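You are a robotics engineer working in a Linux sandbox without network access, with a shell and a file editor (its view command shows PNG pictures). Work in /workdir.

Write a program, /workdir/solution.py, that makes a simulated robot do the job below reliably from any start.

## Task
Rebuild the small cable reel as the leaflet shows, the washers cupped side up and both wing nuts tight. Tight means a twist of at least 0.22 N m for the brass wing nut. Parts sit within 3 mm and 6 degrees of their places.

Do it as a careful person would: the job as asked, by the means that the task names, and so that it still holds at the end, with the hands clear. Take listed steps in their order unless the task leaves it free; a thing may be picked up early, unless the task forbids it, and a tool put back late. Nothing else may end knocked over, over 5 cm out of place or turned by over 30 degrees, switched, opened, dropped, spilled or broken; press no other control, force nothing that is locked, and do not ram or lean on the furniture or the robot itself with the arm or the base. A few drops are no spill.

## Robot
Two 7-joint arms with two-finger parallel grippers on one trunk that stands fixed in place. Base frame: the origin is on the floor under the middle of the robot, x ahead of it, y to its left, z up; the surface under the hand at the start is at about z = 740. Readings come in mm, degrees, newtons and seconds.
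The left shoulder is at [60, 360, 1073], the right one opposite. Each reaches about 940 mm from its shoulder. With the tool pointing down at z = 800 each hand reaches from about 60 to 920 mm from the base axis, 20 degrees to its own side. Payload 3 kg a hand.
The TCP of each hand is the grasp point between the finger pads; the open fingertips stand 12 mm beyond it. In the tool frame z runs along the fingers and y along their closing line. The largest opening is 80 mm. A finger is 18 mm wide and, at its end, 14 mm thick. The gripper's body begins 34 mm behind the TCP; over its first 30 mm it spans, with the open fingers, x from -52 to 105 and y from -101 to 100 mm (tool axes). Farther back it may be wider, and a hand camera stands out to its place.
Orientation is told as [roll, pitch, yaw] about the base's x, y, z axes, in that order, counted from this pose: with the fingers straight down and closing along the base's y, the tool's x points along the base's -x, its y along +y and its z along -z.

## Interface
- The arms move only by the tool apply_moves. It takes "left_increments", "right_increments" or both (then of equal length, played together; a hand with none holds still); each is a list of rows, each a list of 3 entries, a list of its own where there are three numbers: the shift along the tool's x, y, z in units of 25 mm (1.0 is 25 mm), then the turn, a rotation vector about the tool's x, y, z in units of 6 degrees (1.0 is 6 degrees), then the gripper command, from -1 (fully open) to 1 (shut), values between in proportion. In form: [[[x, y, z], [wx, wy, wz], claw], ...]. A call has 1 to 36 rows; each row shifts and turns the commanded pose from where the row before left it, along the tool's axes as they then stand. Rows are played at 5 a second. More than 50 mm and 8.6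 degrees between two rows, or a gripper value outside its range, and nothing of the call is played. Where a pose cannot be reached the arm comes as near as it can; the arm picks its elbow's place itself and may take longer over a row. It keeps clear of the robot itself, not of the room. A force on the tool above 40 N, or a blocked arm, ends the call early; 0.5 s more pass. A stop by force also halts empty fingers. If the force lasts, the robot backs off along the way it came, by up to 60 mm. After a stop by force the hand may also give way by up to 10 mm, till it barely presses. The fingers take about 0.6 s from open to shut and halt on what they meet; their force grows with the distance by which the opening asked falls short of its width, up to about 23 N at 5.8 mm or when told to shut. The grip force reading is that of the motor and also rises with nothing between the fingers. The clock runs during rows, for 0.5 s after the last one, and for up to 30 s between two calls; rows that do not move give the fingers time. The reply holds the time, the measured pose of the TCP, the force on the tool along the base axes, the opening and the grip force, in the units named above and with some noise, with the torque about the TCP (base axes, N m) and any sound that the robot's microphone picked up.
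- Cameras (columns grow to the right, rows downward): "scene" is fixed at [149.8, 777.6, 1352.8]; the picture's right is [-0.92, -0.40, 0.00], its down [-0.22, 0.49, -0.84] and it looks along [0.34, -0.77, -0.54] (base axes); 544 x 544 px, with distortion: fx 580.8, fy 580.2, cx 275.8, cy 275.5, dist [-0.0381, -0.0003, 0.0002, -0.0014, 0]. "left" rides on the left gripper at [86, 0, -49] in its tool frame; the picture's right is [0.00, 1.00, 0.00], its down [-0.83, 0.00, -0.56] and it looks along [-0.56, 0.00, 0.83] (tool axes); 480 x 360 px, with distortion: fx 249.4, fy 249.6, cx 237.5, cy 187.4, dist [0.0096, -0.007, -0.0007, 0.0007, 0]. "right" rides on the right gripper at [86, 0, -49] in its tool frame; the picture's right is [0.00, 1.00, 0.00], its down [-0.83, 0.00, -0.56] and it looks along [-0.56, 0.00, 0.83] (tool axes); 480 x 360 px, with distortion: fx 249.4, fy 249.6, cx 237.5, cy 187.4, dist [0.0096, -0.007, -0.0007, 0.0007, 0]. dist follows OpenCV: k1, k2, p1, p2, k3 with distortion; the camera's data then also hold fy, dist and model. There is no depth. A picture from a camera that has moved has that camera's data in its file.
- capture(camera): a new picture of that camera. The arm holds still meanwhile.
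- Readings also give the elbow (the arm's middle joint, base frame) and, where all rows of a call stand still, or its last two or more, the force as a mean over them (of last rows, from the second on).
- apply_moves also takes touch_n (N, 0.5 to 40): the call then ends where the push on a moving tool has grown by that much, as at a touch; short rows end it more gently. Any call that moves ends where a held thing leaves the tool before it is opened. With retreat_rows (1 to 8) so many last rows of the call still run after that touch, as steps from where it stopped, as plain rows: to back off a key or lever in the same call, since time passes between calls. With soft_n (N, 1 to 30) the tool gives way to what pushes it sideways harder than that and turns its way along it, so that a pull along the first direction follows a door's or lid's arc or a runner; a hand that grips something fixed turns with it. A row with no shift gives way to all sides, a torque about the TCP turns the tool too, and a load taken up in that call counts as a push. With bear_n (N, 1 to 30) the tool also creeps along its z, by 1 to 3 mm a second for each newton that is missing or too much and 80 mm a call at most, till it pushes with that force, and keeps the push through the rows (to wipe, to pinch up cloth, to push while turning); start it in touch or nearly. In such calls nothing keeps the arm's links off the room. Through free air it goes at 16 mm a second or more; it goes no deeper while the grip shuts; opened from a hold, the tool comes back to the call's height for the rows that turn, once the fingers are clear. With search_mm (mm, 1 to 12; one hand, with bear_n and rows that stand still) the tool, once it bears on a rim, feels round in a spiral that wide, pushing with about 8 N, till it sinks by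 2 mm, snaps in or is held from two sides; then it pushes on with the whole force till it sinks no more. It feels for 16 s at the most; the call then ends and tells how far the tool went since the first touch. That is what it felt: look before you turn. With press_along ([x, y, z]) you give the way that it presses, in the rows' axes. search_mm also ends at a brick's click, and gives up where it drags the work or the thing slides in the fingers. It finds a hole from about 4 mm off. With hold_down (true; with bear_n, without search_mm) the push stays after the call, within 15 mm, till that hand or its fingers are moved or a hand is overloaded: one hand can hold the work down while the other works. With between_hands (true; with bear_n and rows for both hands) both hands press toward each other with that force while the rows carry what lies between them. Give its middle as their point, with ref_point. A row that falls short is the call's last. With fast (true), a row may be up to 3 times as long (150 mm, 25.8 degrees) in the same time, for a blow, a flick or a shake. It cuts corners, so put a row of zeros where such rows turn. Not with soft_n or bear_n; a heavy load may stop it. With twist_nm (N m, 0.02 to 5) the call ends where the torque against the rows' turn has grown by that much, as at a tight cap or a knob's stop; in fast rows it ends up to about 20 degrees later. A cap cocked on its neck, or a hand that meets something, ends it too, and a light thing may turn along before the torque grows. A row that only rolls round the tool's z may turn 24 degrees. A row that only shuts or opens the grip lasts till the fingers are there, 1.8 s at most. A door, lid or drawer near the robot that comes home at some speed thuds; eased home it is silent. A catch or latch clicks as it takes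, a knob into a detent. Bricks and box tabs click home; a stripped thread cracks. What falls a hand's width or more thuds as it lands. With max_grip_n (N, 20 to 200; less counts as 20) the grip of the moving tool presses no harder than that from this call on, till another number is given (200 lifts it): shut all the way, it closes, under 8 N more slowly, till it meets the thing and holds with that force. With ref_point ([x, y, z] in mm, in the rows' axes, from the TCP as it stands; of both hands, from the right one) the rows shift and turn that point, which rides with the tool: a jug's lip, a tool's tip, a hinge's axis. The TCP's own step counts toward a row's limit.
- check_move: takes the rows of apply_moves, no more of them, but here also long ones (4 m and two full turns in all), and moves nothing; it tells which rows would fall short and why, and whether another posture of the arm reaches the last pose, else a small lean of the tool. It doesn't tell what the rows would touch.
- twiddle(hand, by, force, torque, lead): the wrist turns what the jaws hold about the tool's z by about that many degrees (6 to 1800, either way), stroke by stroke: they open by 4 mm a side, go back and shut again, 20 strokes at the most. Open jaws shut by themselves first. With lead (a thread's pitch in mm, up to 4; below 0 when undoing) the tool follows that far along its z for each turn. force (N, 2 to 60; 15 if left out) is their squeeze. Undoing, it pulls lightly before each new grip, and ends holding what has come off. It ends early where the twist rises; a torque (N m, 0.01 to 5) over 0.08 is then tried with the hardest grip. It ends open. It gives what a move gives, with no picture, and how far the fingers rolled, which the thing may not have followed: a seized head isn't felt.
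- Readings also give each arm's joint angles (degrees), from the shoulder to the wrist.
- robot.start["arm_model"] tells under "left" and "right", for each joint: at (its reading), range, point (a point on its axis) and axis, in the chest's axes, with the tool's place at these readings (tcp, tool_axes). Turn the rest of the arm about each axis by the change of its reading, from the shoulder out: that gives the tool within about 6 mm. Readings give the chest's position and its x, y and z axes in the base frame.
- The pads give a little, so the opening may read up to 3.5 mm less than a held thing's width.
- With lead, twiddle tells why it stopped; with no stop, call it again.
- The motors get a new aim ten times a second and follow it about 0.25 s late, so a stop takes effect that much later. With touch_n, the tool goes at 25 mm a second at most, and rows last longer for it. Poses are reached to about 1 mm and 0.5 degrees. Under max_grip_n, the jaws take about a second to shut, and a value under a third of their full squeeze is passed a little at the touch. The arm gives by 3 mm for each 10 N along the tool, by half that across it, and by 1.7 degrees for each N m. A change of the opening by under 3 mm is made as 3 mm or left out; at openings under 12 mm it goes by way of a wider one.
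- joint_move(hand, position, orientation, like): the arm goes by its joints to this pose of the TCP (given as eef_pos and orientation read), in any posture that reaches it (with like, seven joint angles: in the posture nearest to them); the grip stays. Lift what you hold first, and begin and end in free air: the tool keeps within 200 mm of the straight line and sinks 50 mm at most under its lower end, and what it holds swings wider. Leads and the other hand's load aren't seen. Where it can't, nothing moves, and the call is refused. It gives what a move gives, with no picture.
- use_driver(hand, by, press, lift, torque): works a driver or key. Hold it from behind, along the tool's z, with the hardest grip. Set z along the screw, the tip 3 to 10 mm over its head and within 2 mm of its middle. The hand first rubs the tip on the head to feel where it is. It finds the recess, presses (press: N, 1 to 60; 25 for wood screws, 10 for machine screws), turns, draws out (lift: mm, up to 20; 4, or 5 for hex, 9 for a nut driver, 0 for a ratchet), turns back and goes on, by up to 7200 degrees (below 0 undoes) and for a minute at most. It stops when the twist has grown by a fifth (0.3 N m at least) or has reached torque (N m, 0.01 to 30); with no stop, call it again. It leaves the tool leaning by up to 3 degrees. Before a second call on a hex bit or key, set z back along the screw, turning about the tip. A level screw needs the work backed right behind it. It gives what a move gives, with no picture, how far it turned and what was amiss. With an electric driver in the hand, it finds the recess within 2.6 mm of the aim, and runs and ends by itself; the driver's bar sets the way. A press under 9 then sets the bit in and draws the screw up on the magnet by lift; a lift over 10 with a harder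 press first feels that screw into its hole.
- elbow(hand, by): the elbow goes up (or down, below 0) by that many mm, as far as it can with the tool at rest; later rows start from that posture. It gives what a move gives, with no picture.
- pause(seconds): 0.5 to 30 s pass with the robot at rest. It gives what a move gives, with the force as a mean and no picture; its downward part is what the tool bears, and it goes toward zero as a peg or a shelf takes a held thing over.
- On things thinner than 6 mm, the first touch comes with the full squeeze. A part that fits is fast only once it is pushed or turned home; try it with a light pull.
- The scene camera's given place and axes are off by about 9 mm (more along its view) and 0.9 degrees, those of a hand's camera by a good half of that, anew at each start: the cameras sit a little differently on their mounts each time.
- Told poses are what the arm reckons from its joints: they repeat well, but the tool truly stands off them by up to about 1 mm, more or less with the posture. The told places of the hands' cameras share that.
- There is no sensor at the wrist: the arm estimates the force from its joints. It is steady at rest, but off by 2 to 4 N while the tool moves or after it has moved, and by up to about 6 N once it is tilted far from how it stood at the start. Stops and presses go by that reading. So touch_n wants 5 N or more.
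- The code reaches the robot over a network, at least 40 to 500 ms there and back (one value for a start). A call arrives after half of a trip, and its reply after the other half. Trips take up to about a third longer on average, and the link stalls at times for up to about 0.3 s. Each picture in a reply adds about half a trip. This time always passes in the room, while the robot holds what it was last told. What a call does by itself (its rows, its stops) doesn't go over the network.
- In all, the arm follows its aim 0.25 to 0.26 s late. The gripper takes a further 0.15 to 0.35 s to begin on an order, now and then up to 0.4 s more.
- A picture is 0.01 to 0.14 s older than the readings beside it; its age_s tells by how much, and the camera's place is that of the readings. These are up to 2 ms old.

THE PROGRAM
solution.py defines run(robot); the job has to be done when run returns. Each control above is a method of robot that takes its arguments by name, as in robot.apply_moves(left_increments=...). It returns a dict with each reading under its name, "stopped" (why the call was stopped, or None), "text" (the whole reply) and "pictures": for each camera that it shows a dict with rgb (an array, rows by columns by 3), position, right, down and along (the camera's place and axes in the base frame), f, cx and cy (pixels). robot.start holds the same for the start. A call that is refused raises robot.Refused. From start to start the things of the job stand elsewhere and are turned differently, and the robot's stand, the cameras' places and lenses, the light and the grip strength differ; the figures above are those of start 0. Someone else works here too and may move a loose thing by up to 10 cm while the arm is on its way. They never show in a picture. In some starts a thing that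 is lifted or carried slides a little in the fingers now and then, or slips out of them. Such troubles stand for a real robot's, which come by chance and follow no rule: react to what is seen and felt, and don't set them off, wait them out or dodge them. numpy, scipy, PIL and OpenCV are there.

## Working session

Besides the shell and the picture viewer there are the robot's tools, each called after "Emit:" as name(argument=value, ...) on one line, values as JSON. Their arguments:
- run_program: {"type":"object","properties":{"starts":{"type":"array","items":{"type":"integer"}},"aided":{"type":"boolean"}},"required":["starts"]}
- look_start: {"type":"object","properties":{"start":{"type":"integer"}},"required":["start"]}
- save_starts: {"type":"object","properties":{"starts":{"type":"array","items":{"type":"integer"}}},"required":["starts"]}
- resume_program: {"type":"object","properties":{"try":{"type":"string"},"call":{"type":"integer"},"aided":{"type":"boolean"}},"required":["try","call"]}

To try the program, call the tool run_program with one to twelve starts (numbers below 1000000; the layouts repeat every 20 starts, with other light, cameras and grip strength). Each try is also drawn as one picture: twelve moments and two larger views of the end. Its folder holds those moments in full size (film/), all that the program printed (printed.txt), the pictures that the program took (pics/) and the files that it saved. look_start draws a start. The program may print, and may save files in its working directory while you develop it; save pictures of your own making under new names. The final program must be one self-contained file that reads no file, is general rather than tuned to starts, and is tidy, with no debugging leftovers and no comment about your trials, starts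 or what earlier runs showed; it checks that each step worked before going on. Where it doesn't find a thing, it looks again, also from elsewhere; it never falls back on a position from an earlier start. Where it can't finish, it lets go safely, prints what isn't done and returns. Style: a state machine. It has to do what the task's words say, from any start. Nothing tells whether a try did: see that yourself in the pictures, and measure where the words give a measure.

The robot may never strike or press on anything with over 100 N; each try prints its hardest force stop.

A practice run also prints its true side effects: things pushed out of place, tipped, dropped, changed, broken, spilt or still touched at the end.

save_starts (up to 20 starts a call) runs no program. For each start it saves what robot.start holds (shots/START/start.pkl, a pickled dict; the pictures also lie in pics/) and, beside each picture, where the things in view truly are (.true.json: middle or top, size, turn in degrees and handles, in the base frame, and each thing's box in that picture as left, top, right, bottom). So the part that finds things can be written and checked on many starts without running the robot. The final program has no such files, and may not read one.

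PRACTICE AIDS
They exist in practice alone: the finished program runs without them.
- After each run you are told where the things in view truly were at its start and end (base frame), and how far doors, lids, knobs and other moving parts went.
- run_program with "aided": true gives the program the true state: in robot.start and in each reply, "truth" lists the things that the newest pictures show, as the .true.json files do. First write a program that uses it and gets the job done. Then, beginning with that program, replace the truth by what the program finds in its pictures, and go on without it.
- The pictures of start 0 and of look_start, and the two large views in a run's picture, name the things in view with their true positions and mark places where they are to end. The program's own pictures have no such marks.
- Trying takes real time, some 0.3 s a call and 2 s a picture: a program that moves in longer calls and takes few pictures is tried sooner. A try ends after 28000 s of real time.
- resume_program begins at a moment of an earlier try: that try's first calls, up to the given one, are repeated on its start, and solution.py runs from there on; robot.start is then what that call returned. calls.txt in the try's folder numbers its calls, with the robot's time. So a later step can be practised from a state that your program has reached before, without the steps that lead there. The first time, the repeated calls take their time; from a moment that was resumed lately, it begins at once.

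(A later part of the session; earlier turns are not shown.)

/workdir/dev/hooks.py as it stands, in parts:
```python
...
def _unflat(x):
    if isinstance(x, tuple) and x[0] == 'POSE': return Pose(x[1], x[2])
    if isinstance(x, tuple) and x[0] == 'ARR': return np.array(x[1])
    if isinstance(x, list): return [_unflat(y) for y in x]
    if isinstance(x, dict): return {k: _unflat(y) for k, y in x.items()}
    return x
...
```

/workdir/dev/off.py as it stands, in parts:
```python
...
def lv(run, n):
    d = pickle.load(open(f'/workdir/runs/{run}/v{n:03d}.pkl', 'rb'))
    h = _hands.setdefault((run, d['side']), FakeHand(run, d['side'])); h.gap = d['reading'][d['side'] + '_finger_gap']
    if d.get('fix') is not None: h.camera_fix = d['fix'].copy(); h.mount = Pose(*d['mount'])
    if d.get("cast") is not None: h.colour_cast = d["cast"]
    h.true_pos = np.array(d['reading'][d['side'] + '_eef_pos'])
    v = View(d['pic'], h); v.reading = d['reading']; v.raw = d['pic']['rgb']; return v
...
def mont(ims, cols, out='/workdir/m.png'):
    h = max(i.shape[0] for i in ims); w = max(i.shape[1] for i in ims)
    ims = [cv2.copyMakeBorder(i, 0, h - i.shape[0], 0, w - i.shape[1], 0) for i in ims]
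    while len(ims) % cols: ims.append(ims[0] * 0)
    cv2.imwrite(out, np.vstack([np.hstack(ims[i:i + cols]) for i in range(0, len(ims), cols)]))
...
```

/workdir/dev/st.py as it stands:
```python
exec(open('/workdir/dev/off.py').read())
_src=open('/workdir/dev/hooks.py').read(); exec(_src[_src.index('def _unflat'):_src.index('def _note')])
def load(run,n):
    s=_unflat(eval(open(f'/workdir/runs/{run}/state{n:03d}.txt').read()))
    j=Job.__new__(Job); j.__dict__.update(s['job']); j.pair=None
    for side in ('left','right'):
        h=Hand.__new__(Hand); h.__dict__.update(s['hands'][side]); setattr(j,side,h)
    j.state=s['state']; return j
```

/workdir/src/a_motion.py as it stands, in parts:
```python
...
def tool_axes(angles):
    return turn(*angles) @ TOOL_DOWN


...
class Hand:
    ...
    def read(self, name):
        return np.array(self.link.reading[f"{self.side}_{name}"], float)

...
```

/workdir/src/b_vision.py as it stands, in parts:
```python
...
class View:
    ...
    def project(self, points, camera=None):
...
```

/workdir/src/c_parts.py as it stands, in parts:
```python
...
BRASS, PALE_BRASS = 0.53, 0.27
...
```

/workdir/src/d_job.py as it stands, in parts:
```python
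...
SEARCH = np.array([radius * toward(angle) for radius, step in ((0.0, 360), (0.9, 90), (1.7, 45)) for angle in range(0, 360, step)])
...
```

```bash
cd /workdir && cat dev/off.py dev/vm.py; cat src/c_parts2.py; grep -n "^def \|^class \|^[A-Z_, ]* = " src/c_parts.py src/b_vision.py
```

```text
import glob, pickle, json, re, sys, time, os
dbg = lambda *a: None
exec(compile(''.join(open(_f).read() for _f in sorted(glob.glob('/workdir/src/*.py'))), 'src', 'exec'))
np.set_printoptions(precision=2, suppress=True, linewidth=200)
class FakeHand:
    def __init__(s, run, side):
        s.side = side; s.camera_fix = np.zeros(6); s.gap = 80; s.colour_cast = np.zeros(3, np.float32)
        s.mount = Pose(CAMERA_PLACE, np.array([[0, 1, 0], [-.827, 0, -.562], [-.562, 0, .827]]).T)
        s.mount.axes = camera_pose(dict(position=[0,0,0], right=s.mount.axes[:,0], down=s.mount.axes[:,1], along=s.mount.axes[:,2])).axes
        s.mount.pos = vec(85.5, 0, -48.6)
_hands = {}
def lv(run, n):
    d = pickle.load(open(f'/workdir/runs/{run}/v{n:03d}.pkl', 'rb'))
    h = _hands.setdefault((run, d['side']), FakeHand(run, d['side'])); h.gap = d['reading'][d['side'] + '_finger_gap']
    if d.get('fix') is not None: h.camera_fix = d['fix'].copy(); h.mount = Pose(*d['mount'])
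    if d.get("cast") is not None: h.colour_cast = d["cast"]
    h.true_pos = np.array(d['reading'][d['side'] + '_eef_pos'])
    v = View(d['pic'], h); v.reading = d['reading']; v.raw = d['pic']['rgb']; return v
def tr(start, name):
    return [t for t in json.load(open(f'/workdir/shots/{start % 20}/pics/000_scene.true.json'))['things'] if name in t['name']]
def draw(v, items, sc=2.0, crop=None):
    im = cv2.resize(v.raw[..., ::-1], None, fx=sc, fy=sc, interpolation=cv2.INTER_CUBIC)
    allq = []
    for model, pose, col in items:
        P = pose.out(model.outline(pose.into(v.camera.pos))[:, :3]) if hasattr(model, 'outline') else pose.out(model)
        for q in v.project(P[v.sees(P)]):
            allq.append(q); cv2.circle(im, tuple(int(round(x)) for x in ((q + .5) * sc - .5) * 16), 12, col, -1, cv2.LINE_AA, 4)
    if crop and allq:
        c = (np.mean(allq, 0) * sc).astype(int); im = cv2.copyMakeBorder(im, crop, crop, crop, crop, 0)[c[1]:c[1] + 2 * crop, c[0]:c[0] + 2 * crop]
    return np.ascontiguousarray(im[::-1, ::-1])
def mont(ims, cols, out='/workdir/m.png'):
    h = max(i.shape[0] for i in ims); w = max(i.shape[1] for i in ims)
    ims = [cv2.copyMakeBorder(i, 0, h - i.shape[0], 0, w - i.shape[1], 0) for i in ims]
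    while len(ims) % cols: ims.append(ims[0] * 0)
    cv2.imwrite(out, np.vstack([np.hstack(ims[i:i + cols]) for i in range(0, len(ims), cols)]))
RED, GRN = (0, 0, 255), (0, 255, 0)
import sys,cv2,numpy as np,pickle
# usage: vm.py out cols scale v-files...   (pictures turned by 180 degrees)
out,cols,sc=sys.argv[1],int(sys.argv[2]),float(sys.argv[3])
ims=[]
for f in sys.argv[4:]:
    b=None
    if ':' in f: f,b=f.split(':')
    d=pickle.load(open(f,'rb')); im=d['pic']['rgb'][...,::-1]
    if d['side']!='scene': im=im[::-1,::-1]
    if b: x0,y0,x1,y1=map(int,b.split(',')); im=im[y0:y1,x0:x1]
    im=cv2.resize(im,None,fx=sc,fy=sc,interpolation=cv2.INTER_CUBIC if sc>1 else cv2.INTER_AREA)
    cv2.putText(im,'/'.join(f.split('/')[-2:])[:-4],(3,12),0,0.45,(0,0,255),1)
    ims.append(im)
h=max(i.shape[0] for i in ims);w=max(i.shape[1] for i in ims)
ims=[cv2.copyMakeBorder(i,0,h-i.shape[0],0,w-i.shape[1],0) for i in ims]
while len(ims)%cols: ims.append(ims[0]*0)
cv2.imwrite(out,np.vstack([np.hstack(ims[i:i+cols]) for i in range(0,len(ims),cols)]))


# ---------------------------------------------------------------- a stave that has fallen

STAVE_HALVES = vec(STAVE_THICKNESS, STAVE_WIDTH, STAVE_BODY) / 2
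STAVE_MIDDLE = Pose((0, 0, STAVE_BODY / 2))
STAVE_POINTS = np.vstack([lattice((-6, 6), (-23, 0, 23), np.linspace(-40, 40, 9)), lattice((-6, 6), (-14, 14), (-50, 50))])
RESTING = [turn(), turn(pitch=90), turn(roll=90)]
RACK_BEDS = [Pose((x, y, RACK_HEIGHT + half), turn(roll=end) @ turn(yaw=side + flip)) @ STAVE_MIDDLE.inverse()
             for x in (-60, 60) for y in (-55, 55) for end in (-90, 90) for side, half in ((0, 23), (90, 6)) for flip in (0, 180)]
LEANING = [turn(pitch=pitch) for pitch in (-68, -45, -22, 22, 45, 68)]


class LooseStave(Model):
    """Origin in the middle. Each piece of an edge comes with the normals of the two faces that meet there."""
    either_way = True

    def __init__(self, spacing):
        x, y, z = np.eye(3)
        half, wide, narrow, end = STAVE_THICKNESS / 2, STAVE_WIDTH / 2, TENON_WIDTH / 2, STAVE_BODY / 2 + TENON_LENGTH - 1.0
        pieces = []
        for i, j, k in itertools.product((-1, 1), repeat=3):
            shoulder = vec(i * half, j * wide, k * STAVE_BODY / 2)
            neck, tip = vec(i * half, j * narrow, shoulder[2]), vec(i * half, j * narrow, k * end)
            for a, b, one, other in ((shoulder, shoulder * (1, 1, 0), i * x, j * y), (shoulder, neck, i * x, k * z), (neck, tip, i * x, j * y),
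                                     (tip, tip * (1, 0, 1), i * x, k * z), (shoulder, shoulder * (0, 1, 1), j * y, k * z)):
                count = max(1, round(norm(b - a) / spacing))
                pieces += [np.r_[a + (n + 0.5) / count * (b - a), np.abs(b - a) / norm(b - a), one, other] for n in range(count)]
        self.pieces = np.array(pieces)

    def facing(self, eyes):
        """For each eye and piece, how many of its two faces show."""
        points = self.pieces[:, :3]
        return sum((eyes @ normals.T > (points * normals).sum(1)).astype(np.int8) for normals in (self.pieces[:, 6:9], self.pieces[:, 9:]))

    def outline(self, eye):
        pieces = self.pieces[self.facing(eye) > 0]
        return np.c_[pieces[:, :6], pieces[:, 6:9] + pieces[:, 9:]]


class EdgeMap:
    """How much more of an edge a view shows at each pixel, and in each direction, than round about."""
    DIRECTIONS = 12

    def __init__(self, view):
        self.view, self.brown = view, view.brown
        down, right = np.gradient(view.log.mean(2))
        layers = []
        for angle in np.arange(self.DIRECTIONS) * 180.0 / self.DIRECTIONS:
            c, s, _ = toward(angle)
            edge = np.clip((np.abs(c * down - s * right) - np.abs(c * right + s * down)) / 0.05, 0, 1).astype(np.float32)
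            edge = cv2.GaussianBlur(cv2.dilate(edge, np.ones((3, 3))), (0, 0), 1.0)
            layers.append(edge - cv2.blur(edge, (31, 31)))
        self.layers = np.array(layers)

    def likeness(self, model, middles, axes):
        """How well a stave with these axes, at each of these places, explains the view."""
        view = self.view
        centres = view.project(middles)
        steps = np.stack([view.project(middles + axis) - centres for axis in axes.T], 1)
        pixels = np.round(view.project(middles[:, None] + model.pieces[:, :3] @ axes.T)).astype(int).clip(0, np.subtract(self.brown.shape[::-1], 1))
        layers = np.round(np.arctan2(steps[..., 1], steps[..., 0]) / np.pi * self.DIRECTIONS).astype(int) % self.DIRECTIONS
        which = model.pieces[:, 3:6].argmax(1)
        weights = (model.facing((view.camera.pos - middles) @ axes) > 0) * np.linalg.norm(steps, axis=2)[:, which]
        edges = (self.layers[layers[:, which], pixels[..., 1], pixels[..., 0]] * weights).sum(1) / weights.sum(1)
        inside = view.sample(self.brown, middles[:, None] + lattice((0,), (-14, 14), (-30, 0, 30)) @ axes.T).mean(1)
        return edges - 0.3 * (1.0 - inside)


def stave_guesses(views, relief, middle, half, postures, blocks):
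    """Likely poses of a stave that rests on the relief in one of these postures, the best first."""
    model, maps, cell = LooseStave(13.0), [EdgeMap(view) for view in views], 6.0
    x, y = cell_grid(half, cell)
    places = np.stack([middle[0] + x, middle[1] + y, 0 * x], -1).reshape(-1, 3)
    best, poses = np.zeros(len(places)), np.zeros((len(places), 4, 3))
    for posture in postures:
        for yaw in range(0, 180, 9):
            axes = turn(yaw=yaw) @ posture
            middles = places - relief.above(places[:, None] + STAVE_POINTS @ axes.T)[:, None] * UP
            if yaw == 0:
                shown = np.array([view.sees(middles, blocks) for view in views])
                browns = np.array([view.sample(edges.brown, middles) for view, edges in zip(views, maps)])
                tried = np.flatnonzero((shown * browns).sum(0) > 1.2)
            scores = np.array([edges.likeness(model, middles[tried], axes) for edges in maps])
            scores = (scores * shown[:, tried]).sum(0) / np.sqrt(len(views) * shown[:, tried].sum(0))
            better = tried[scores > best[tried]]
            best[better] = scores[scores > best[tried]]
            poses[better, 0], poses[better, 1:] = middles[better], axes
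    poses = poses.reshape(*x.shape, 4, 3)
    return [(Pose(poses[i, j, 0], poses[i, j, 1:]), best.reshape(x.shape)[i, j]) for i, j in peaks(best.reshape(x.shape), 8, 3)]


def fit_loose_stave(views, guesses, blocks):
    return best_fit(LooseStave(3.0), views, guesses, (8, 8, 8, 12, 12, 12), (6, 4, 3, 2, 1.5), blocks)


def settled(stave):
    """The stave's pose, and others near it in which it lies level."""
    upward = max((sign * axis for axis in stave.axes.T for sign in (-1, 1)), key=lambda axis: axis[2])
    level = Pose(stave.pos, spin(np.degrees(np.cross(upward, UP))) @ stave.axes)
    return [stave, stave.raised(-5), level, level.raised(-5), level.raised(-10)]
src/c_parts.py:5:TABLE = 740.0
src/c_parts.py:6:BOARD_HEIGHT = 9.0
src/c_parts.py:7:FLANGE_RADIUS, FLANGE_THICKNESS = 100.0, 12.0
src/c_parts.py:8:SLOT_CIRCLE, BOLT_OFFSET = 58.0, 34.0
src/c_parts.py:9:BASE_HEIGHT = 17.0
src/c_parts.py:10:STAND_HEIGHT = 44.0
src/c_parts.py:11:BOLT_LENGTH = 109.0
src/c_parts.py:12:STAVE_BODY, STAVE_WIDTH, STAVE_THICKNESS = 80.0, 46.0, 12.0
src/c_parts.py:13:TENON_LENGTH, TENON_WIDTH = 11.0, 28.0
src/c_parts.py:14:WASHER_RADIUS, WASHER_HEIGHT = 18.0, 5.0
src/c_parts.py:15:RACK_HEIGHT = 12.0
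src/c_parts.py:16:RACK_PLACES = [(x, y) for x in (-60.0, 60.0) for y in (-68.0, 0.0, 68.0)]
src/c_parts.py:17:PEGS = [((-112, 82, 15), 7.0), ((-112, 30, 15), 7.0), ((-112, -27, 8), 5.0), ((-112, -80, 8), 5.0)]
src/c_parts.py:18:STAND_PLACE, STAND_RADIUS = 45.0, 42.5
src/c_parts.py:20:LYING_FLAT = (15, 15, 0, 0, 0, 10)
src/c_parts.py:23:def slot_pose(flange, number):
src/c_parts.py:28:def bolt_pose(flange, number):
src/c_parts.py:32:def bolt_blocks(base):
src/c_parts.py:36:def stave_blocks(stave):
src/c_parts.py:41:class Flange(Model):
src/c_parts.py:61:def slot_contrast(view, pose):
src/c_parts.py:68:def find_flange(view, near, half, model=Flange(), blocks=()):
src/c_parts.py:84:def agree(views, flange):
src/c_parts.py:94:def bolt_contrast(views, flange):
src/c_parts.py:106:def along_bolts(views, flange):
src/c_parts.py:111:def along_holes(views, flange):
src/c_parts.py:118:class Board(Model):
src/c_parts.py:125:def find_board(view, middle, half):
src/c_parts.py:147:def bare_until(view, start):
src/c_parts.py:154:def stand_likeness(view, tray, last_seen):
src/c_parts.py:161:def rack_poses(board):
src/c_parts.py:165:class Stave(Model):
src/c_parts.py:190:class OpenReel(Flange):
src/c_parts.py:201:class Drum(Model):
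src/c_parts.py:219:def is_taken(view, place, blocks=()):
src/c_parts.py:227:class Washer(Model):
src/c_parts.py:240:def is_hollow_up(view, washer):
src/c_parts.py:252:def find_washers(view, middle, half, blocks=()):
src/c_parts.py:267:WING_OUTLINE = [(7.0, 3.5), (9.3, 3.4), (14.4, 6.1), (19.3, 13.0), (18.8, 18.7), (16.0, 20.6), (11.1, 19.7), (6.5, 12.3)]
src/c_parts.py:268:NUT_PARTS = [np.vstack([circle((0, 0, 0), 8.1, 16, True), circle((0, 0, 11.2), 7.0, 16, True)])[:, :3]]
src/c_parts.py:270:NUT_MIDDLE = vec(0, 0, 10.0)
src/c_parts.py:271:NUT_SPAN, WING_TIP_HEIGHT = 38.6, 16.0
src/c_parts.py:272:BRASS, PALE_BRASS = 0.53, 0.27
src/c_parts.py:275:def brass_patches(view, least, level=BRASS):
src/c_parts.py:285:def has_nut(view, tip):
src/c_parts.py:291:class Silhouette:
src/c_parts.py:330:def nut_misfit(silhouettes, nut):
src/c_parts.py:334:def fit_nut(silhouettes, nut, freedom, rounds=10):
src/c_parts.py:352:def find_nut(views, point):
src/c_parts.py:368:def lattice(xs, ys, zs):
src/c_parts.py:372:def slab(pose, half_x, half_y, height=0.0):
src/c_parts.py:376:def disc(middle, radius):
src/c_parts.py:380:HAND_BODY = np.vstack([lattice(np.linspace(-30, 30, 7), np.linspace(-100, 100, 21), (-34, -64, -94)),
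src/c_parts.py:383:FINGER = np.vstack([lattice(np.linspace(-9, 9, 7), np.linspace(0, 14, 6), (FINGERTIP, 1.0)),
src/c_parts.py:387:class Relief:
src/c_parts.py:389:    CORNER, SIZE = vec(100, -750), (1000, 1500)
src/b_vision.py:5:class Pose:
src/b_vision.py:54:def camera_pose(picture):
src/b_vision.py:59:def block(pose, low, high):
src/b_vision.py:64:class View:
src/b_vision.py:153:def crossing(sightings):
src/b_vision.py:159:def pick_pixels(image, pixels):
src/b_vision.py:163:def segment(a, b, bright, spacing=3.0, margin=1.5):
src/b_vision.py:172:def circle(middle, radius, count, bright_outside):
src/b_vision.py:178:def rectangle(pose, half_x, half_y, bright_outside, spacing=3.0):
src/b_vision.py:185:def placed(outline, pose):
src/b_vision.py:189:def find_edges(view, image, outline, reach, either_way=False):
src/b_vision.py:212:class Model:
src/b_vision.py:223:def fit(model, views, pose, freedom, reaches=(6, 3, 2, 1.5), blocks=(), camera_freedom=None):
src/b_vision.py:265:def best_fit(model, views, guesses, *arguments):
src/b_vision.py:269:def match(values, valid, inner, outer):
src/b_vision.py:281:def peaks(score, count, radius):
src/b_vision.py:292:def cell_grid(half, cell):
```

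```bash
cd /workdir && sed -n 262,417p src/c_parts.py; sed -n 64,152p src/b_vision.py
```

```text
            washers.append(washer)
    return washers


# A wing nut's origin is the middle of its foot; x runs along the wings and z along the bore.
WING_OUTLINE = [(7.0, 3.5), (9.3, 3.4), (14.4, 6.1), (19.3, 13.0), (18.8, 18.7), (16.0, 20.6), (11.1, 19.7), (6.5, 12.3)]
NUT_PARTS = [np.vstack([circle((0, 0, 0), 8.1, 16, True), circle((0, 0, 11.2), 7.0, 16, True)])[:, :3]]
NUT_PARTS += [np.array([(side * x, y, z) for x, z in WING_OUTLINE for y in (-1.65, 1.65)]) for side in (-1, 1)]
NUT_MIDDLE = vec(0, 0, 10.0)
NUT_SPAN, WING_TIP_HEIGHT = 38.6, 16.0
BRASS, PALE_BRASS = 0.53, 0.27


def brass_patches(view, least, level=BRASS):
    """For each patch of brass colour with at least so many pixels: its middle pixel and its mask."""
    brassiness = view.brassiness
    mask = (brassiness > level) & (view.log[..., 0] > view.log[..., 1]) & (view.rgb[..., 1] > 25)
    mask = cv2.morphologyEx(mask.astype(np.uint8), cv2.MORPH_CLOSE, np.ones((5, 5)))
    count, labels, stats, middles = cv2.connectedComponentsWithStats(mask)
    patches = [(middles[k], labels == k) for k in range(1, count) if stats[k, cv2.CC_STAT_AREA] >= least]
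    return [(middle, mask) for middle, mask in patches if np.percentile(brassiness[mask], 90) > level + 0.15]


def has_nut(view, tip):
    """Whether brass shows round the tip of a bolt."""
    rings = np.vstack([disc(tip - 4 * UP, radius) for radius in (5, 7, 9, 11, 13)])
    return np.percentile(view.sample(view.brassiness, rings), 88) > PALE_BRASS


class Silhouette:
    """The patch of brass that a view shows nearest to a point, to be compared with a wing nut in some pose."""

    def __init__(self, view, point, within, level=BRASS):
        self.view = view
        scale = view.focal[0] / norm(point - view.camera.pos)
        expected = view.project(point)
        patches = [patch for patch in brass_patches(view, 60 * scale ** 2, level) if norm(patch[0] - expected) < within * scale]
        if not patches:
            raise Trouble("the wing nut is not where it was")
        self.middle, mask = min(patches, key=lambda patch: norm(patch[0] - expected))
        self.size = 2 * round(30 * scale)
        self.corner = np.round(self.middle).astype(int) - self.size // 2
        near = cv2.dilate(mask.astype(np.uint8), np.ones((5, 5)))
        self.brass = self.window(np.clip(0.5 + (view.brassiness - level) / 0.28, 0, 1) * near)
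        self.valid = self.window(np.ones(mask.shape))

    def window(self, image):
        shift = np.float32([[1, 0, -self.corner[0]], [0, 1, -self.corner[1]]])
        return cv2.warpAffine(image.astype(np.float32), shift, (self.size, self.size))

    def drawing(self, parts):
        fine = 3
        drawing = np.zeros((fine * self.size, fine * self.size), np.uint8)
        for points in parts:
            pixels = (self.view.project(points) - self.corner + 0.5) * fine - 0.5
            cv2.fillConvexPoly(drawing, cv2.convexHull(np.round(16 * pixels).astype(np.int32)), 255, cv2.LINE_AA, 4)
        drawing = cv2.resize(drawing, (self.size, self.size), interpolation=cv2.INTER_AREA).astype(np.float32) / 255
        return cv2.GaussianBlur(drawing, (0, 0), 1.0)

    def without(self, points):
        """Leaves out what a thing with these corners covers."""
        self.valid *= 1 - self.drawing([points])
        return self

    def difference(self, nut):
        return ((self.drawing([nut.out(part) for part in NUT_PARTS]) - self.brass) * self.valid).ravel()


def nut_misfit(silhouettes, nut):
    return sum((s.difference(nut) ** 2).sum() for s in silhouettes) / sum(s.brass.sum() for s in silhouettes)


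def fit_nut(silhouettes, nut, freedom, rounds=10):
    """Moves the nut about its middle till it covers the silhouettes; gives its pose and the share of them that is missed."""
    spread = np.array(freedom, float)
    middle, step = nut @ Pose(NUT_MIDDLE), np.zeros(6)

    def posed(values):
        return middle.nudged(values) @ Pose(-NUT_MIDDLE)

    def misses(values):
        return np.concatenate([s.difference(posed(values)) for s in silhouettes])

    probes = np.diag([0.3, 0.3, 0.3, 1.5, 1.5, 1.5])
    for _ in range(rounds):
        slopes = np.stack([(misses(step + probe) - misses(step - probe)) / (2 * probe.sum()) for probe in probes], 1)
        step -= np.linalg.solve(slopes.T @ slopes + np.diag(2.0 / spread ** 2), slopes.T @ misses(step) + 2.0 * step / spread ** 2)
    return posed(step), nut_misfit(silhouettes, posed(step))


def find_nut(views, point):
    """The pose of the wing nut near the point, standing or lying, from views of it from two sides."""
    silhouettes = [Silhouette(view, point, 25.0) for view in views]
    middle = crossing([(s.view, s.middle) for s in silhouettes])
    postures = [turn(yaw=yaw) for yaw in range(0, 180, 15)]
    postures += [turn(tilt, 0, yaw) @ turn(yaw=roll) for yaw in range(0, 360, 15) for tilt, roll in ((90, -25), (90, 0), (90, 25), (120, 0))]
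    guesses = sorted((Pose(middle, axes) @ Pose(-NUT_MIDDLE) for axes in postures), key=lambda nut: nut_misfit(silhouettes, nut))
    nut, misfit = min((fit_nut(silhouettes, guess, (9, 9, 9, 30, 30, 30)) for guess in guesses[:3]), key=lambda result: result[1])
    dbg("  nut found", nut.out(NUT_MIDDLE), nut.tilt, nut.yaw, nut.axes[2, 0], misfit)
    if misfit > 0.2:
        raise Trouble("the brass thing does not look like a wing nut")
    return nut


# ---------------------------------------------------------------- room for the hand

def lattice(xs, ys, zs):
    return np.array(list(itertools.product(xs, ys, zs)), float)


def slab(pose, half_x, half_y, height=0.0):
    return pose.out(lattice((-half_x, half_x), (-half_y, half_y), (height,)))


def disc(middle, radius):
    return circle(middle, radius, 24, True)[:, :3]


HAND_BODY = np.vstack([lattice(np.linspace(-30, 30, 7), np.linspace(-100, 100, 21), (-34, -64, -94)),
                       lattice(np.linspace(-50, 105, 16), (-24, -12, 0, 12, 24), (-34, -64)),
                       disc((0, 0, -125), 55.0), disc((0, 0, -165), 55.0), disc((0, 0, -WRIST_BEHIND), WRIST_RADIUS)])
FINGER = np.vstack([lattice(np.linspace(-9, 9, 7), np.linspace(0, 14, 6), (FINGERTIP, 1.0)),
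                    lattice(np.linspace(-12, 12, 7), (0, 7, 14, 21, 28), (-10, -22))])


class Relief:
    """How high the things on the table stand, on a grid of one millimetre."""
    CORNER, SIZE = vec(100, -750), (1000, 1500)

    def __init__(self, solids):
        self.fine = np.full(self.SIZE, TABLE, np.float32)
        for points in sorted(solids, key=lambda points: points[:, 2].max()):
            cv2.fillConvexPoly(self.fine, cv2.convexHull(self.cells(points)[:, ::-1].copy()), float(points[:, 2].max()))
        self.coarse = cv2.dilate(self.fine, cv2.getStructuringElement(cv2.MORPH_ELLIPSE, (17, 17)))

    def cells(self, points):
        return np.clip(np.round(points[..., :2] - self.CORNER), 0, np.subtract(self.SIZE, 1)).astype(np.int32)

    def above(self, points, heights=None):
        """How far the lowest of the points, along their last axis but one, is above what lies under it."""
        cells = self.cells(points)
        return (points[..., 2] - (self.fine if heights is None else heights)[cells[..., 0], cells[..., 1]]).min(-1)

    def hit(self, view, pixel, height):
        """Where the pixel's ray first comes that near to what lies under it."""
        points = view.camera.pos + np.arange(60.0, 900.0)[:, None] * view.ray(pixel)
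        return points[np.argmax(np.r_[self.above(points[:-1, None]) < height, True])]

    def freedom(self, points, way):
        """How freely a thing with these points slides that way: 0 if nothing hinders it, else below that."""
        return sum(min(0.0, self.above(points + part * way)) for part in (0.2, 0.4, 0.7, 1.0))

    def room(self, tool, *gaps):
        """How far the hand could sink from this pose, with its fingers that far apart."""
        fingers = np.vstack([(FINGER + (0, gap / 2, 0)) * (1, side, 1) for gap in gaps for side in (-1, 1)])
        return float(min(self.above(tool.out(fingers)), self.above(tool.out(HAND_BODY), self.coarse) - 4.0))
class View:
    """A picture of a hand's camera, and how the room maps into it."""

    def __init__(self, picture, hand):
        self.hand = hand
        self.rgb = cv2.GaussianBlur(np.asarray(picture["rgb"], np.float32), (0, 0), 0.6)
        self.log = np.log(self.rgb + 6.0) - hand.colour_cast
        self.tool = Pose(hand.true_pos, camera_pose(picture).axes @ hand.mount.axes.T)
        self.told = self.tool @ hand.mount
        self.focal = vec(picture["f"], picture.get("fy", picture["f"]))
        self.centre = vec(picture["cx"], picture["cy"])
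        self.dist = np.array(picture.get("dist", np.zeros(5)), float)
        self.fingers = []
        for sign in (1, -1):
            for x, near, far, z0, z1 in ((10.5, -1.5, 15.5, -13.5, 13.5), (12.5, 0.0, 29.0, -60.0, -9.0)):
                y0, y1 = sorted((sign * (hand.gap / 2 + near), sign * (hand.gap / 2 + far)))
                self.fingers.append(block(self.tool, (-x, y0, z0), (x, y1, z1)))

    @property
    def camera(self):
        return self.told.nudged(self.hand.camera_fix)

    def project(self, points, camera=None):
        q = (camera or self.camera).into(points)
        depth = np.maximum(q[..., 2], 1e-3)
        x, y = np.clip(q[..., 0] / depth, -2, 2), np.clip(q[..., 1] / depth, -2, 2)
        k1, k2, p1, p2, k3 = self.dist
        r = np.minimum(x * x + y * y, 2.0)
        radial = 1 + r * (k1 + r * (k2 + r * k3))
        return np.stack([x * radial + 2 * p1 * x * y + p2 * (r + 2 * x * x),
                         y * radial + p1 * (r + 2 * y * y) + 2 * p2 * x * y], -1) * self.focal + self.centre

    def ray(self, pixel):
        lens = np.array([[self.focal[0], 0, self.centre[0]], [0, self.focal[1], self.centre[1]], [0, 0, 1]])
        flat = cv2.undistortPoints(np.asarray(pixel, float).reshape(1, 1, 2), lens, self.dist).ravel()
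        return self.camera.axes @ np.r_[flat, 1.0] / math.hypot(norm(flat), 1.0)

    def on_level(self, pixel, z):
        eye, ray = self.camera.pos, self.ray(pixel)
        return eye + ray * (z - eye[2]) / min(ray[2], -1e-3)

    def sees(self, points, blocks=()):
        """Which of the points are in the picture and behind neither a finger nor one of the blocks."""
        camera = self.camera
        pixels = self.project(points, camera)
        rows, columns = self.rgb.shape[:2]
        seen = np.all((pixels > 4) & (pixels < (columns - 5, rows - 5)), -1) & (camera.into(points)[..., 2] > 10)
        for pose, low, high in (*self.fingers, *blocks):
            eye = pose.into(camera.pos)
            ray = pose.into(points) - eye
            ray = np.where(np.abs(ray) < 1e-6, 1e-6, ray)
            a, b = (low - eye) / ray, (high - eye) / ray
            enter, leave = np.minimum(a, b).max(-1), np.maximum(a, b).min(-1)
            seen &= ~((enter < leave) & (enter < 1.0) & (leave > 0.0))
        return seen

    def sample(self, image, points):
        return pick_pixels(image, self.project(points))

    def plan(self, image, middle, half, cell):
        """The image as seen from straight above at the height of middle: values, where they hold, and their places."""
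        ticks = np.arange(-half, half + cell / 2, cell)
        x, y = np.meshgrid(middle[0] + ticks, middle[1] + ticks, indexing="ij")
        points = np.stack([x, y, np.full_like(x, middle[2])], -1)
        return self.sample(image, points), self.sees(points), points

    @property
    def blue(self):
        return self.log[..., 2]

    @property
    def brassiness(self):
        return self.log[..., 1] - self.log[..., 2]

    @property
    def greyness(self):
        return self.log[..., 2] - self.log[..., 0]

    @property
    def yellowness(self):
        return self.log[..., 1] - 0.55 * self.log[..., 0] - 0.45 * self.log[..., 2]

    @property
    def brown(self):
        """1 where the picture shows dark wood, as of the staves and the table."""
        smooth = cv2.GaussianBlur(np.dstack([self.greyness, self.yellowness]), (0, 0), 1.5)
        return ((smooth[..., 0] < -0.16) & (smooth[..., 1] < 0.006)).astype(np.float32)
```

```bash
cd /workdir && cat > dev/nb.py <<'EOF'
exec(open('/workdir/dev/st.py').read())
def panel(run, n, point, size=45, sc=4, level=PALE_BRASS):
    v=lv(run,n); c=v.project(np.array(point,float)[None])[0].astype(int)
    pad=lambda im: cv2.copyMakeBorder(im,size,size,size,size,0)[c[1]:c[1]+2*size,c[0]:c[0]+2*size][::-1,::-1]
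    a=cv2.resize(pad(v.raw[...,::-1]),None,fx=sc,fy=sc,interpolation=cv2.INTER_CUBIC)
    return a
if __name__=='__main__' and len(sys.argv)>1:
    ims=[]
    for spec in sys.argv[1:]:
        run,ns,p=spec.split(':')
        ims+=[panel(run,int(n),eval(p),sc=3) for n in ns.split(',')]
    mont(ims,4)
EOF
grep -n "capture\|STATE\|nut on\|TROUBLE\|nut off\|NEW\|stroke" runs/045_start5/log.txt | awk -F: '$1>380' | sed -n 1,60p | cut -c1-130; python3 dev/nb.py "045_start8:240,242,247:485,45,868" "045_start8:232:485,45,880"
```

```text
382:   #219 capture right
384:STATE find_nut after call 219
386:   #221 capture right
389:STATE take_nut after call 221
391:   #223 capture right
393:   #225 capture right
397:   #227 capture right
405:STATE lay_nut after call 231
406:   #232 capture right
407:   NEW 232 brass wing nut [ 370. -393.  781.] -140.0 91
417:STATE take_nut after call 239
419:   #241 capture right
420:   NEW 241 brass wing nut [ 495. -308.  791.] -122.0 90
422:   #243 capture right
426:   #245 capture right
434:STATE stand_nut after call 249
435:   #250 capture right
449:STATE take_nut after call 258
451:   #260 capture right
452:   NEW 260 brass wing nut [ 474. -321.  794.] 24.0 0
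454:   #262 capture right
458:   #264 capture right
466:STATE set_nut after call 268
467:   #269 capture right
470:   #271 capture right
492:  nut off [-0.41  0.64 -2.26]
494:STATE run_down after call 283
496:   #285 capture right
498:   #287 capture right
500:TROUBLE run_down the wing nut is not where it was
501:STATE check_small_parts after call 287
508:   #294 capture right
513:STATE find_nut after call 294
515:   #296 capture right
518:STATE take_nut after call 296
520:   #298 capture right
522:   #300 capture right
526:   #302 capture right
534:STATE lay_nut after call 306
535:   #307 capture right
536:   NEW 307 brass wing nut [ 358. -325.  783.] 172.0 91
546:STATE take_nut after call 314
548:   #316 capture right
549:   NEW 316 brass wing nut [ 509. -355.  791.] -48.0 90
551:   #318 capture right
555:   #320 capture right
563:STATE stand_nut after call 324
564:   #325 capture right
565:   NEW 325 brass wing nut [ 509. -361.  814.] -47.0 90
577:STATE take_nut after call 332
579:   #334 capture right
581:   #336 capture right
585:   #338 capture right
593:STATE set_nut after call 342
594:   #343 capture right
597:   #345 capture right
641:  nut off [ 0.34 -0.48 -9.83]
643:STATE run_down after call 371
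645:   #373 capture right
647:   #375 capture right
```

View /workdir/m.png

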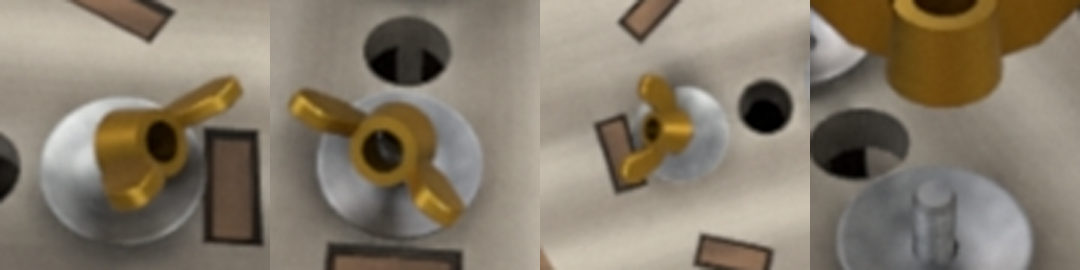

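```bash
cd /workdir && for r in runs/04[2-5]_*; do awk -v r=${r#runs/} '/^STATE/{s=$2} s=="set_nut"&&/held nut/{h=h" "$3" "$4" "$5" "$6; sub(/\].*/,"]",h); H=H h; h=""} s=="set_nut"&&/  off /{n++; O=O" "$0} /nut off/{gsub(/ +/," ",O); print r, n, H, "|", $3,$4,$5,$6; n=0;H="";O=""}' $r/log.txt; done | sed 's/\[ /[/g' | cut -c1-120; sed -n 592,642p runs/045_start5/log.txt | grep -v "^   #\|>>"
```

```text
042_start0 3  [-0.55 -0.96 19.98] [-1.49 -1.07 20.23] | [0.16 0.79 -7.22]
042_start0 1  [-0.32 -0.12 19.15] [-1.17 -0.18 19.63] | [-0. 0.55 -7.72] 
042_start10 3  [-0.09 -0.18 19.57] [-0.81 -0.2 19.86] | [-0.16 -0.06 -9.19] 
042_start10 1  [-0.58 -0.06 18.75] [-1.04 -0.05 18.82] | [-1.03 0.07 -8.69] 
042_start13 3  [-0.6 0.15 19.12] [-1.35 0.22 19.73] | [-0.1 0.35 -8.33] 
042_start13 1  [-1.54 0.26 20.75] [-2.07 0.33 20.99] | [-0.55 -0.26 -8.81] 
042_start16 1  [-1.13 -0.45 19.67] [-2.38 -0.52 20.64] | [0.32 -0.22 -6.78]
042_start3 1  [-0.23 -0.02 18.99] [-0.72 -0.02 18.99] | [0.49 -0.93 -8.5
042_start3 1  [0.08 0.22 18.31] [-0.28 0.12 18.54] | [-0.12 0.96 -2.5 ]
044_start10 1  [-1.06 -0.07 19.56] [-1.58 -0.09 19.67] | [0.22 -0.27 -8.71]
044_start10 1  [0.35 -0.11 20.53] [-0.2 -0.13 20.59] | [-0.1 -0.95 -8.55] 
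044_start14 9  [-0.84 -0.62 20.48] [-0.99 -0.64 20.22] | [0.11 -0.18 -8.69]
044_start14 1  [-0.8 -0.49 18.63] [-1.3 -0.45 18.67] | [-0.2 -0.07 -8.44] 
044_start16 1  [-0.29 -0.35 19.16] [-1.43 -0.4 20.02] | [-0.12 0.62 -8.43] 
044_start16 7  [-0.91 -0.47 19.14] [-0.73 -0.22 26.52] [-1.85 -0.32 27.09] | [0.6 0.94 -8.23]
044_start3 1  [-0.57 0.16 19.93] [-1.14 0.2 19.98] | [0.73 -0.3 -8.55]
044_start3 1  [0.44 0.32 18.69] [-0.21 0.32 19.1 ] | [-0.59 0.61 -8.78] 
044_start8 1  [-1. -0.24 20.62] [-2.24 -0.07 20.64] | [-0.25 -0.58 -9.52] 
044_start8 1  [-0.26 -0.23 19.54] [-1.37 -0.31 19.96] | [-0.2 0.05 -8.7 ]
044_start9 1  [0.07 -0.61 19.27] [-0.89 -0.76 19.47] | [-0.18 0.04 -8.85] 
044_start9 1  [-0.74 -0.65 21.01] [-1.65 -0.76 21.24] | [0.24 -0.15 -8.28]
045_start1 1  [0.35 0.02 18.75] [-0.09 -0.03 18.85] | [-0.07 0.31 -8.44] 
045_start1 1  [-0.21 0.2 18.94] [-0.5 0.23 19.12] | [-0.22 -0.34 -8.41] 
045_start10 1  [0.21 -0.34 20.83] [-0.63 -0.45 21.23] | [0.24 0.51 -8.18]
045_start10 1  [-0.55 -0.38 19.5 ] [-0.97 -0.46 19.41] | [-0.18 0.87 -8.28] 
045_start11 3  [-0.66 -0.12 19.1 ] [-1.64 -0.17 19.71] | [-0.47 -1.14 -9.19] 
045_start11 3  [-0.43 -0.33 18.85] [-1.47 -0.41 19.11] | [-0.24 0.36 -8.23] 
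045_start16 3  [-1.46 -0.23 19.29] [-2.7 -0.28 20.17] | [0.34 -0.37 -9.13]
045_start16 3  [-0.78 -0.27 19.28] [-2.01 -0.4 19.85] | [0.3 0.24 -8.21]
045_start17 1  [-0.48 -0.59 20.34] [-1.26 -0.66 20.69] | [0.08 -0.22 -9.12]
045_start17 1  [-0.69 -0.64 20.65] [-1.34 -0.71 20.71] | [-0.27 0.73 -8.34] 
045_start5 3  [-0.5 -0.22 20.4 ] [-1.68 -0.25 20.98] | [-0.41 0.64 -2.26] 
045_start5 8  [-0.73 -0.63 20.05] [-1.87 -0.73 20.62] | [0.34 -0.48 -9.83]
045_start7 1  [0.02 0.14 18.23] [-0.59 0.12 18.44] | [0.59 -0.22 -8.77]
045_start7 1  [-0.68 0.03 19.52] [-1.22 0.04 19.81] | [0.16 -0.44 -8.29]
045_start8 1  [-0.46 -0.21 19.44] [-1.87 -0.28 20.22] | [-0.16 0.39 -2.03] 
STATE set_nut after call 342
  held nut [-0.73 -0.63 20.05] [ 0.02  0.04 -1.  ] [0.01 1.   0.04] 0.06199012
  held nut [-1.87 -0.73 20.62] [ 0.02  0.04 -1.  ] [0.01 1.   0.04] 0.07209028
  reel seen [ 0.18  0.23 -0.11] 0.02 0.97
  off [0.01 0.64 2.17]
  off [1.21 0.04 2.17]
  off [0.11 1.24 2.17]
  off [-0.79 -0.56  2.07]
  off [ 0.71 -0.76  2.07]
  off [ 1.81 -0.86  2.07]
  off [0.91 1.44 2.17]
  off [-0.99  1.44  0.37]
  nut off [ 0.34 -0.48 -9.83]
```

```bash
cd /workdir && cat > /tmp/a.py <<'EOF'
exec(open('/workdir/dev/st.py').read())
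num=lambda s:np.array([float(x) for x in s.split()])
for run in sorted(glob.glob('runs/04[45]_*'))+sorted(glob.glob('runs/042_*')):
    L=open(run+'/log.txt').read().split('\n'); st=None
    for i,l in enumerate(L):
        if l.startswith('  nut seen'): ds=num(re.search(r'\[(.*?)\]',l)[1])
        if l.startswith('STATE'):
            st=l.split()[1]
            if st=='set_nut':
                d=_unflat(eval(open(f'{run}/state{int(l.split()[-1]):03d}.txt').read())); h0=d['job']['held'].pos; H=[];n=0
        if st=='set_nut':
            if 'held nut' in l: H.append(num(re.search(r'\[(.*?)\]',l)[1]))
            if l.startswith('  off '): n+=1
            m=re.search(r' o\[(.*?)\]',l)
            if m: yaw=eval(m[1])[2]
            if 'nut off' in l:
                o=tool_axes((0,0,yaw)).T@SEARCH[n-1]; z=num(re.search(r'\[(.*?)\]',l)[1])[2]
                print(f"{run[5:]:12s} x0 {h0[0]:5.2f} z0 {h0[2]:5.2f} dz {ds[2]:5.2f} x0c {h0[0]-.945*ds[2]:5.2f} | x1 {H[0][0]:5.2f} x2 {H[-1][0]:5.2f} zfix {H[-1][2]-(h0[0]-H[-1][0])*.7:5.2f} | n {n} worked at x {H[-1][0]-o[0]:5.2f} dy {-o[1]:5.2f} z {z}")
EOF
python3 /tmp/a.py
```

```text
044_start10  x0 -0.53 z0 20.23 dz -1.50 x0c  0.89 | x1 -1.06 x2 -1.58 zfix 18.93 | n 1 worked at x -1.58 dy -0.00 z -8.71
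044_start10  x0  0.42 z0 21.03 dz -1.45 x0c  1.79 | x1  0.35 x2 -0.20 zfix 20.16 | n 1 worked at x -0.20 dy -0.00 z -8.55
044_start14  x0  0.11 z0 20.88 dz -1.59 x0c  1.61 | x1 -0.84 x2 -0.99 zfix 19.45 | n 9 worked at x  0.25 dy -1.16 z -8.69
044_start14  x0  0.58 z0 18.51 dz -1.07 x0c  1.59 | x1 -0.80 x2 -1.30 zfix 17.35 | n 1 worked at x -1.30 dy -0.00 z -8.44
044_start16  x0  0.48 z0 18.60 dz -0.39 x0c  0.85 | x1 -0.29 x2 -1.43 zfix 18.68 | n 1 worked at x -1.43 dy -0.00 z -8.43
044_start16  x0  0.48 z0 25.67 dz -1.03 x0c  1.45 | x1 -0.73 x2 -1.85 zfix 25.46 | n 7 worked at x -0.88 dy  1.40 z -8.23
044_start3   x0 -0.30 z0 19.88 dz -1.70 x0c  1.31 | x1 -0.57 x2 -1.14 zfix 19.39 | n 1 worked at x -1.14 dy -0.00 z -8.55
044_start3   x0  0.11 z0 19.36 dz -0.55 x0c  0.63 | x1  0.44 x2 -0.21 zfix 18.88 | n 1 worked at x -0.21 dy -0.00 z -8.78
044_start8   x0 -0.71 z0 19.59 dz -0.34 x0c -0.39 | x1 -1.00 x2 -2.24 zfix 19.57 | n 1 worked at x -2.24 dy -0.00 z -9.52
044_start8   x0  0.24 z0 19.02 dz -0.88 x0c  1.07 | x1 -0.26 x2 -1.37 zfix 18.83 | n 1 worked at x -1.37 dy -0.00 z -8.7
044_start9   x0  0.54 z0 19.27 dz -1.10 x0c  1.58 | x1  0.07 x2 -0.89 zfix 18.47 | n 1 worked at x -0.89 dy -0.00 z -8.85
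044_start9   x0 -0.24 z0 20.72 dz -1.26 x0c  0.95 | x1 -0.74 x2 -1.65 zfix 20.26 | n 1 worked at x -1.65 dy -0.00 z -8.28
045_start1   x0  1.26 z0 18.78 dz -0.98 x0c  2.18 | x1  0.35 x2 -0.09 zfix 17.91 | n 1 worked at x -0.09 dy -0.00 z -8.44
045_start1   x0  0.10 z0 18.72 dz -1.31 x0c  1.34 | x1 -0.21 x2 -0.50 zfix 18.70 | n 1 worked at x -0.50 dy -0.00 z -8.41
045_start10  x0  0.34 z0 19.64 dz -1.50 x0c  1.75 | x1  0.21 x2 -0.63 zfix 20.55 | n 1 worked at x -0.63 dy -0.00 z -8.18
045_start10  x0  0.07 z0 20.17 dz -1.64 x0c  1.62 | x1 -0.55 x2 -0.97 zfix 18.68 | n 1 worked at x -0.97 dy -0.00 z -8.28
045_start11  x0 -0.61 z0 18.84 dz -0.92 x0c  0.26 | x1 -0.66 x2 -1.64 zfix 18.99 | n 3 worked at x -0.78 dy  0.25 z -9.19
045_start11  x0  0.04 z0 18.58 dz -0.64 x0c  0.65 | x1 -0.43 x2 -1.47 zfix 18.05 | n 3 worked at x -0.61 dy  0.25 z -8.23
045_start16  x0 -0.64 z0 18.62 dz -0.44 x0c -0.23 | x1 -1.46 x2 -2.70 zfix 18.73 | n 3 worked at x -1.81 dy  0.16 z -9.13
045_start16  x0 -0.17 z0 18.46 dz -0.39 x0c  0.20 | x1 -0.78 x2 -2.01 zfix 18.56 | n 3 worked at x -1.12 dy  0.14 z -8.21
045_start17  x0  0.45 z0 19.45 dz -0.56 x0c  0.98 | x1 -0.48 x2 -1.26 zfix 19.49 | n 1 worked at x -1.26 dy -0.00 z -9.12
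045_start17  x0 -0.18 z0 19.79 dz -0.49 x0c  0.28 | x1 -0.69 x2 -1.34 zfix 19.90 | n 1 worked at x -1.34 dy -0.00 z -8.34
045_start5   x0  0.06 z0 19.99 dz -1.72 x0c  1.68 | x1 -0.50 x2 -1.68 zfix 19.76 | n 3 worked at x -0.80 dy  0.18 z -2.26
045_start5   x0  0.04 z0 20.12 dz -1.76 x0c  1.71 | x1 -0.73 x2 -1.87 zfix 19.28 | n 8 worked at x -0.21 dy  0.34 z -9.83
045_start7   x0  0.34 z0 18.24 dz -0.42 x0c  0.74 | x1  0.02 x2 -0.59 zfix 17.79 | n 1 worked at x -0.59 dy -0.00 z -8.77
045_start7   x0 -0.18 z0 19.06 dz -0.88 x0c  0.66 | x1 -0.68 x2 -1.22 zfix 19.08 | n 1 worked at x -1.22 dy -0.00 z -8.29
045_start8   x0  0.05 z0 19.01 dz -0.72 x0c  0.73 | x1 -0.46 x2 -1.87 zfix 18.88 | n 1 worked at x -1.87 dy -0.00 z -2.03
042_start0   x0 -0.07 z0 19.30 dz -0.63 x0c  0.53 | x1 -0.55 x2 -1.49 zfix 19.23 | n 3 worked at x -0.61 dy  0.20 z -7.22
042_start0   x0  0.20 z0 19.24 dz -0.91 x0c  1.06 | x1 -0.32 x2 -1.17 zfix 18.67 | n 1 worked at x -1.17 dy -0.00 z -7.72
042_start10  x0  0.20 z0 19.83 dz -1.24 x0c  1.37 | x1 -0.09 x2 -0.81 zfix 19.16 | n 3 worked at x  0.09 dy -0.01 z -9.19
042_start10  x0 -0.11 z0 19.19 dz -1.28 x0c  1.10 | x1 -0.58 x2 -1.04 zfix 18.17 | n 1 worked at x -1.04 dy -0.00 z -8.69
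042_start13  x0 -0.08 z0 19.40 dz -0.49 x0c  0.39 | x1 -0.60 x2 -1.35 zfix 18.84 | n 3 worked at x -0.46 dy  0.12 z -8.33
042_start13  x0 -0.61 z0 20.42 dz -0.90 x0c  0.24 | x1 -1.54 x2 -2.07 zfix 19.97 | n 1 worked at x -2.07 dy -0.00 z -8.81
042_start16  x0 -0.26 z0 20.15 dz -0.60 x0c  0.31 | x1 -1.13 x2 -2.38 zfix 19.16 | n 1 worked at x -2.38 dy -0.00 z -6.78
042_start3   x0  0.14 z0 19.31 dz -1.54 x0c  1.59 | x1 -0.23 x2 -0.72 zfix 18.39 | n 1 worked at x -0.72 dy -0.00 z -8.5
042_start3   x0 -0.03 z0 19.03 dz -0.22 x0c  0.18 | x1  0.08 x2 -0.28 zfix 18.37 | n 1 worked at x -0.28 dy -0.00 z -2.5
```

```bash
cd /workdir && awk '/TROUBLE set_nut/{f=1} f' runs/045_start2/log.txt | grep -v ">>" | head -24 | cut -c1-150; python3 dev/nb.py "045_start2:241,243,245:538,-133,756" "045_start5:373,375:463,-52,862" 2>&1 | tail -1
```

```text
TROUBLE set_nut the right hand did not get through: stopped in row 4 (right hand): the held thing left the tool; the commanded pose is now the measure
STATE check_small_parts after call 232
   #233 t477.5 apply r n3 p[524.7,-154.0,913.7] o[1.6,0.0,125.9] F[-1.1,0.1,-1.9] T[0.02,-0.09,0.01] g0.0/23.4 j[32,8,-8,134,1,40,-103] e[171,-304,137
   #234 t478.9 apply r n1 p[524.8,-154.0,913.7] o[1.6,0.0,125.9] F[-1.1,0.0,-1.8] T[0.03,-0.08,0.02] g14.1/0.0 j[32,8,-8,134,1,40,-103] e[171,-304,137
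   #235 t481.4 apply r n8 p[524.7,-153.8,981.0] o[1.6,0.0,125.9] F[0.6,-0.2,-1.3] T[-0.05,-0.04,-0.12] g14.1/0.0 j[32,1,-8,132,0,49,-102] e[139,-324,1
   #236 t484.9 apply r n13 p[423.9,69.8,1047.3] o[0.1,30.2,-151.4] F[-0.6,-1.0,-3.2] T[0.3,-0.21,0.0] g80.2/0.0 j[44,-5,5,138,-29,21,-135] e[94,-316,1
   #237 capture right
   NEW 237 brass wing nut [ 538. -133.  756.] 5.0 122
  reel located (array([-0.63, -0.27,  0.52]), 0.08979599758777113)
  washer placed [ 0.16 -0.82  0.17] 1.14 0.92
  washer placed [0.21 0.04 0.77] 0.65 0.79
  on [0, 1] []
STATE find_nut after call 237
   #238 t491.9 apply r n25 p[448.7,-201.8,992.9] o[0.2,19.2,22.2] F[0.6,0.7,-2.6] T[-0.21,0.19,0.06] g80.2/0.0 j[23,-5,-1,134,0,70,0] e[111,-340,1395]
   #239 capture right
  board [ 497.56 -192.34  749.  ] 2.19 1.0
  nuts [array([ 386.02, -222.9 ,  764.15]), array([ 537.07, -132.04,  756.44])]
STATE take_nut after call 239
   #240 t496.3 apply r n13 p[543.5,-128.7,831.0] o[0.3,4.2,25.6] F[-1.0,1.6,-1.7] T[-0.24,-0.1,-0.09] g80.2/0.0 j[28,23,-2,127,2,35,-2] e[236,-271,133
   #241 capture right
   #242 t500.5 apply r n13 p[533.7,-125.1,831.5] o[-0.1,4.2,115.4] F[-2.5,0.3,-1.6] T[0.01,-0.31,-0.06] g80.2/0.0 j[15,21,11,131,-17,29,-75] e[239,-29
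   #243 capture right
  nut found [ 537.9  -132.29  756.75] 118.53 5.8 -0.07 0.18934366
  nut grip 63.25 [ 538.54 -137.52  762.7 ] 2.03 38.58 2.5 lay_nut
```

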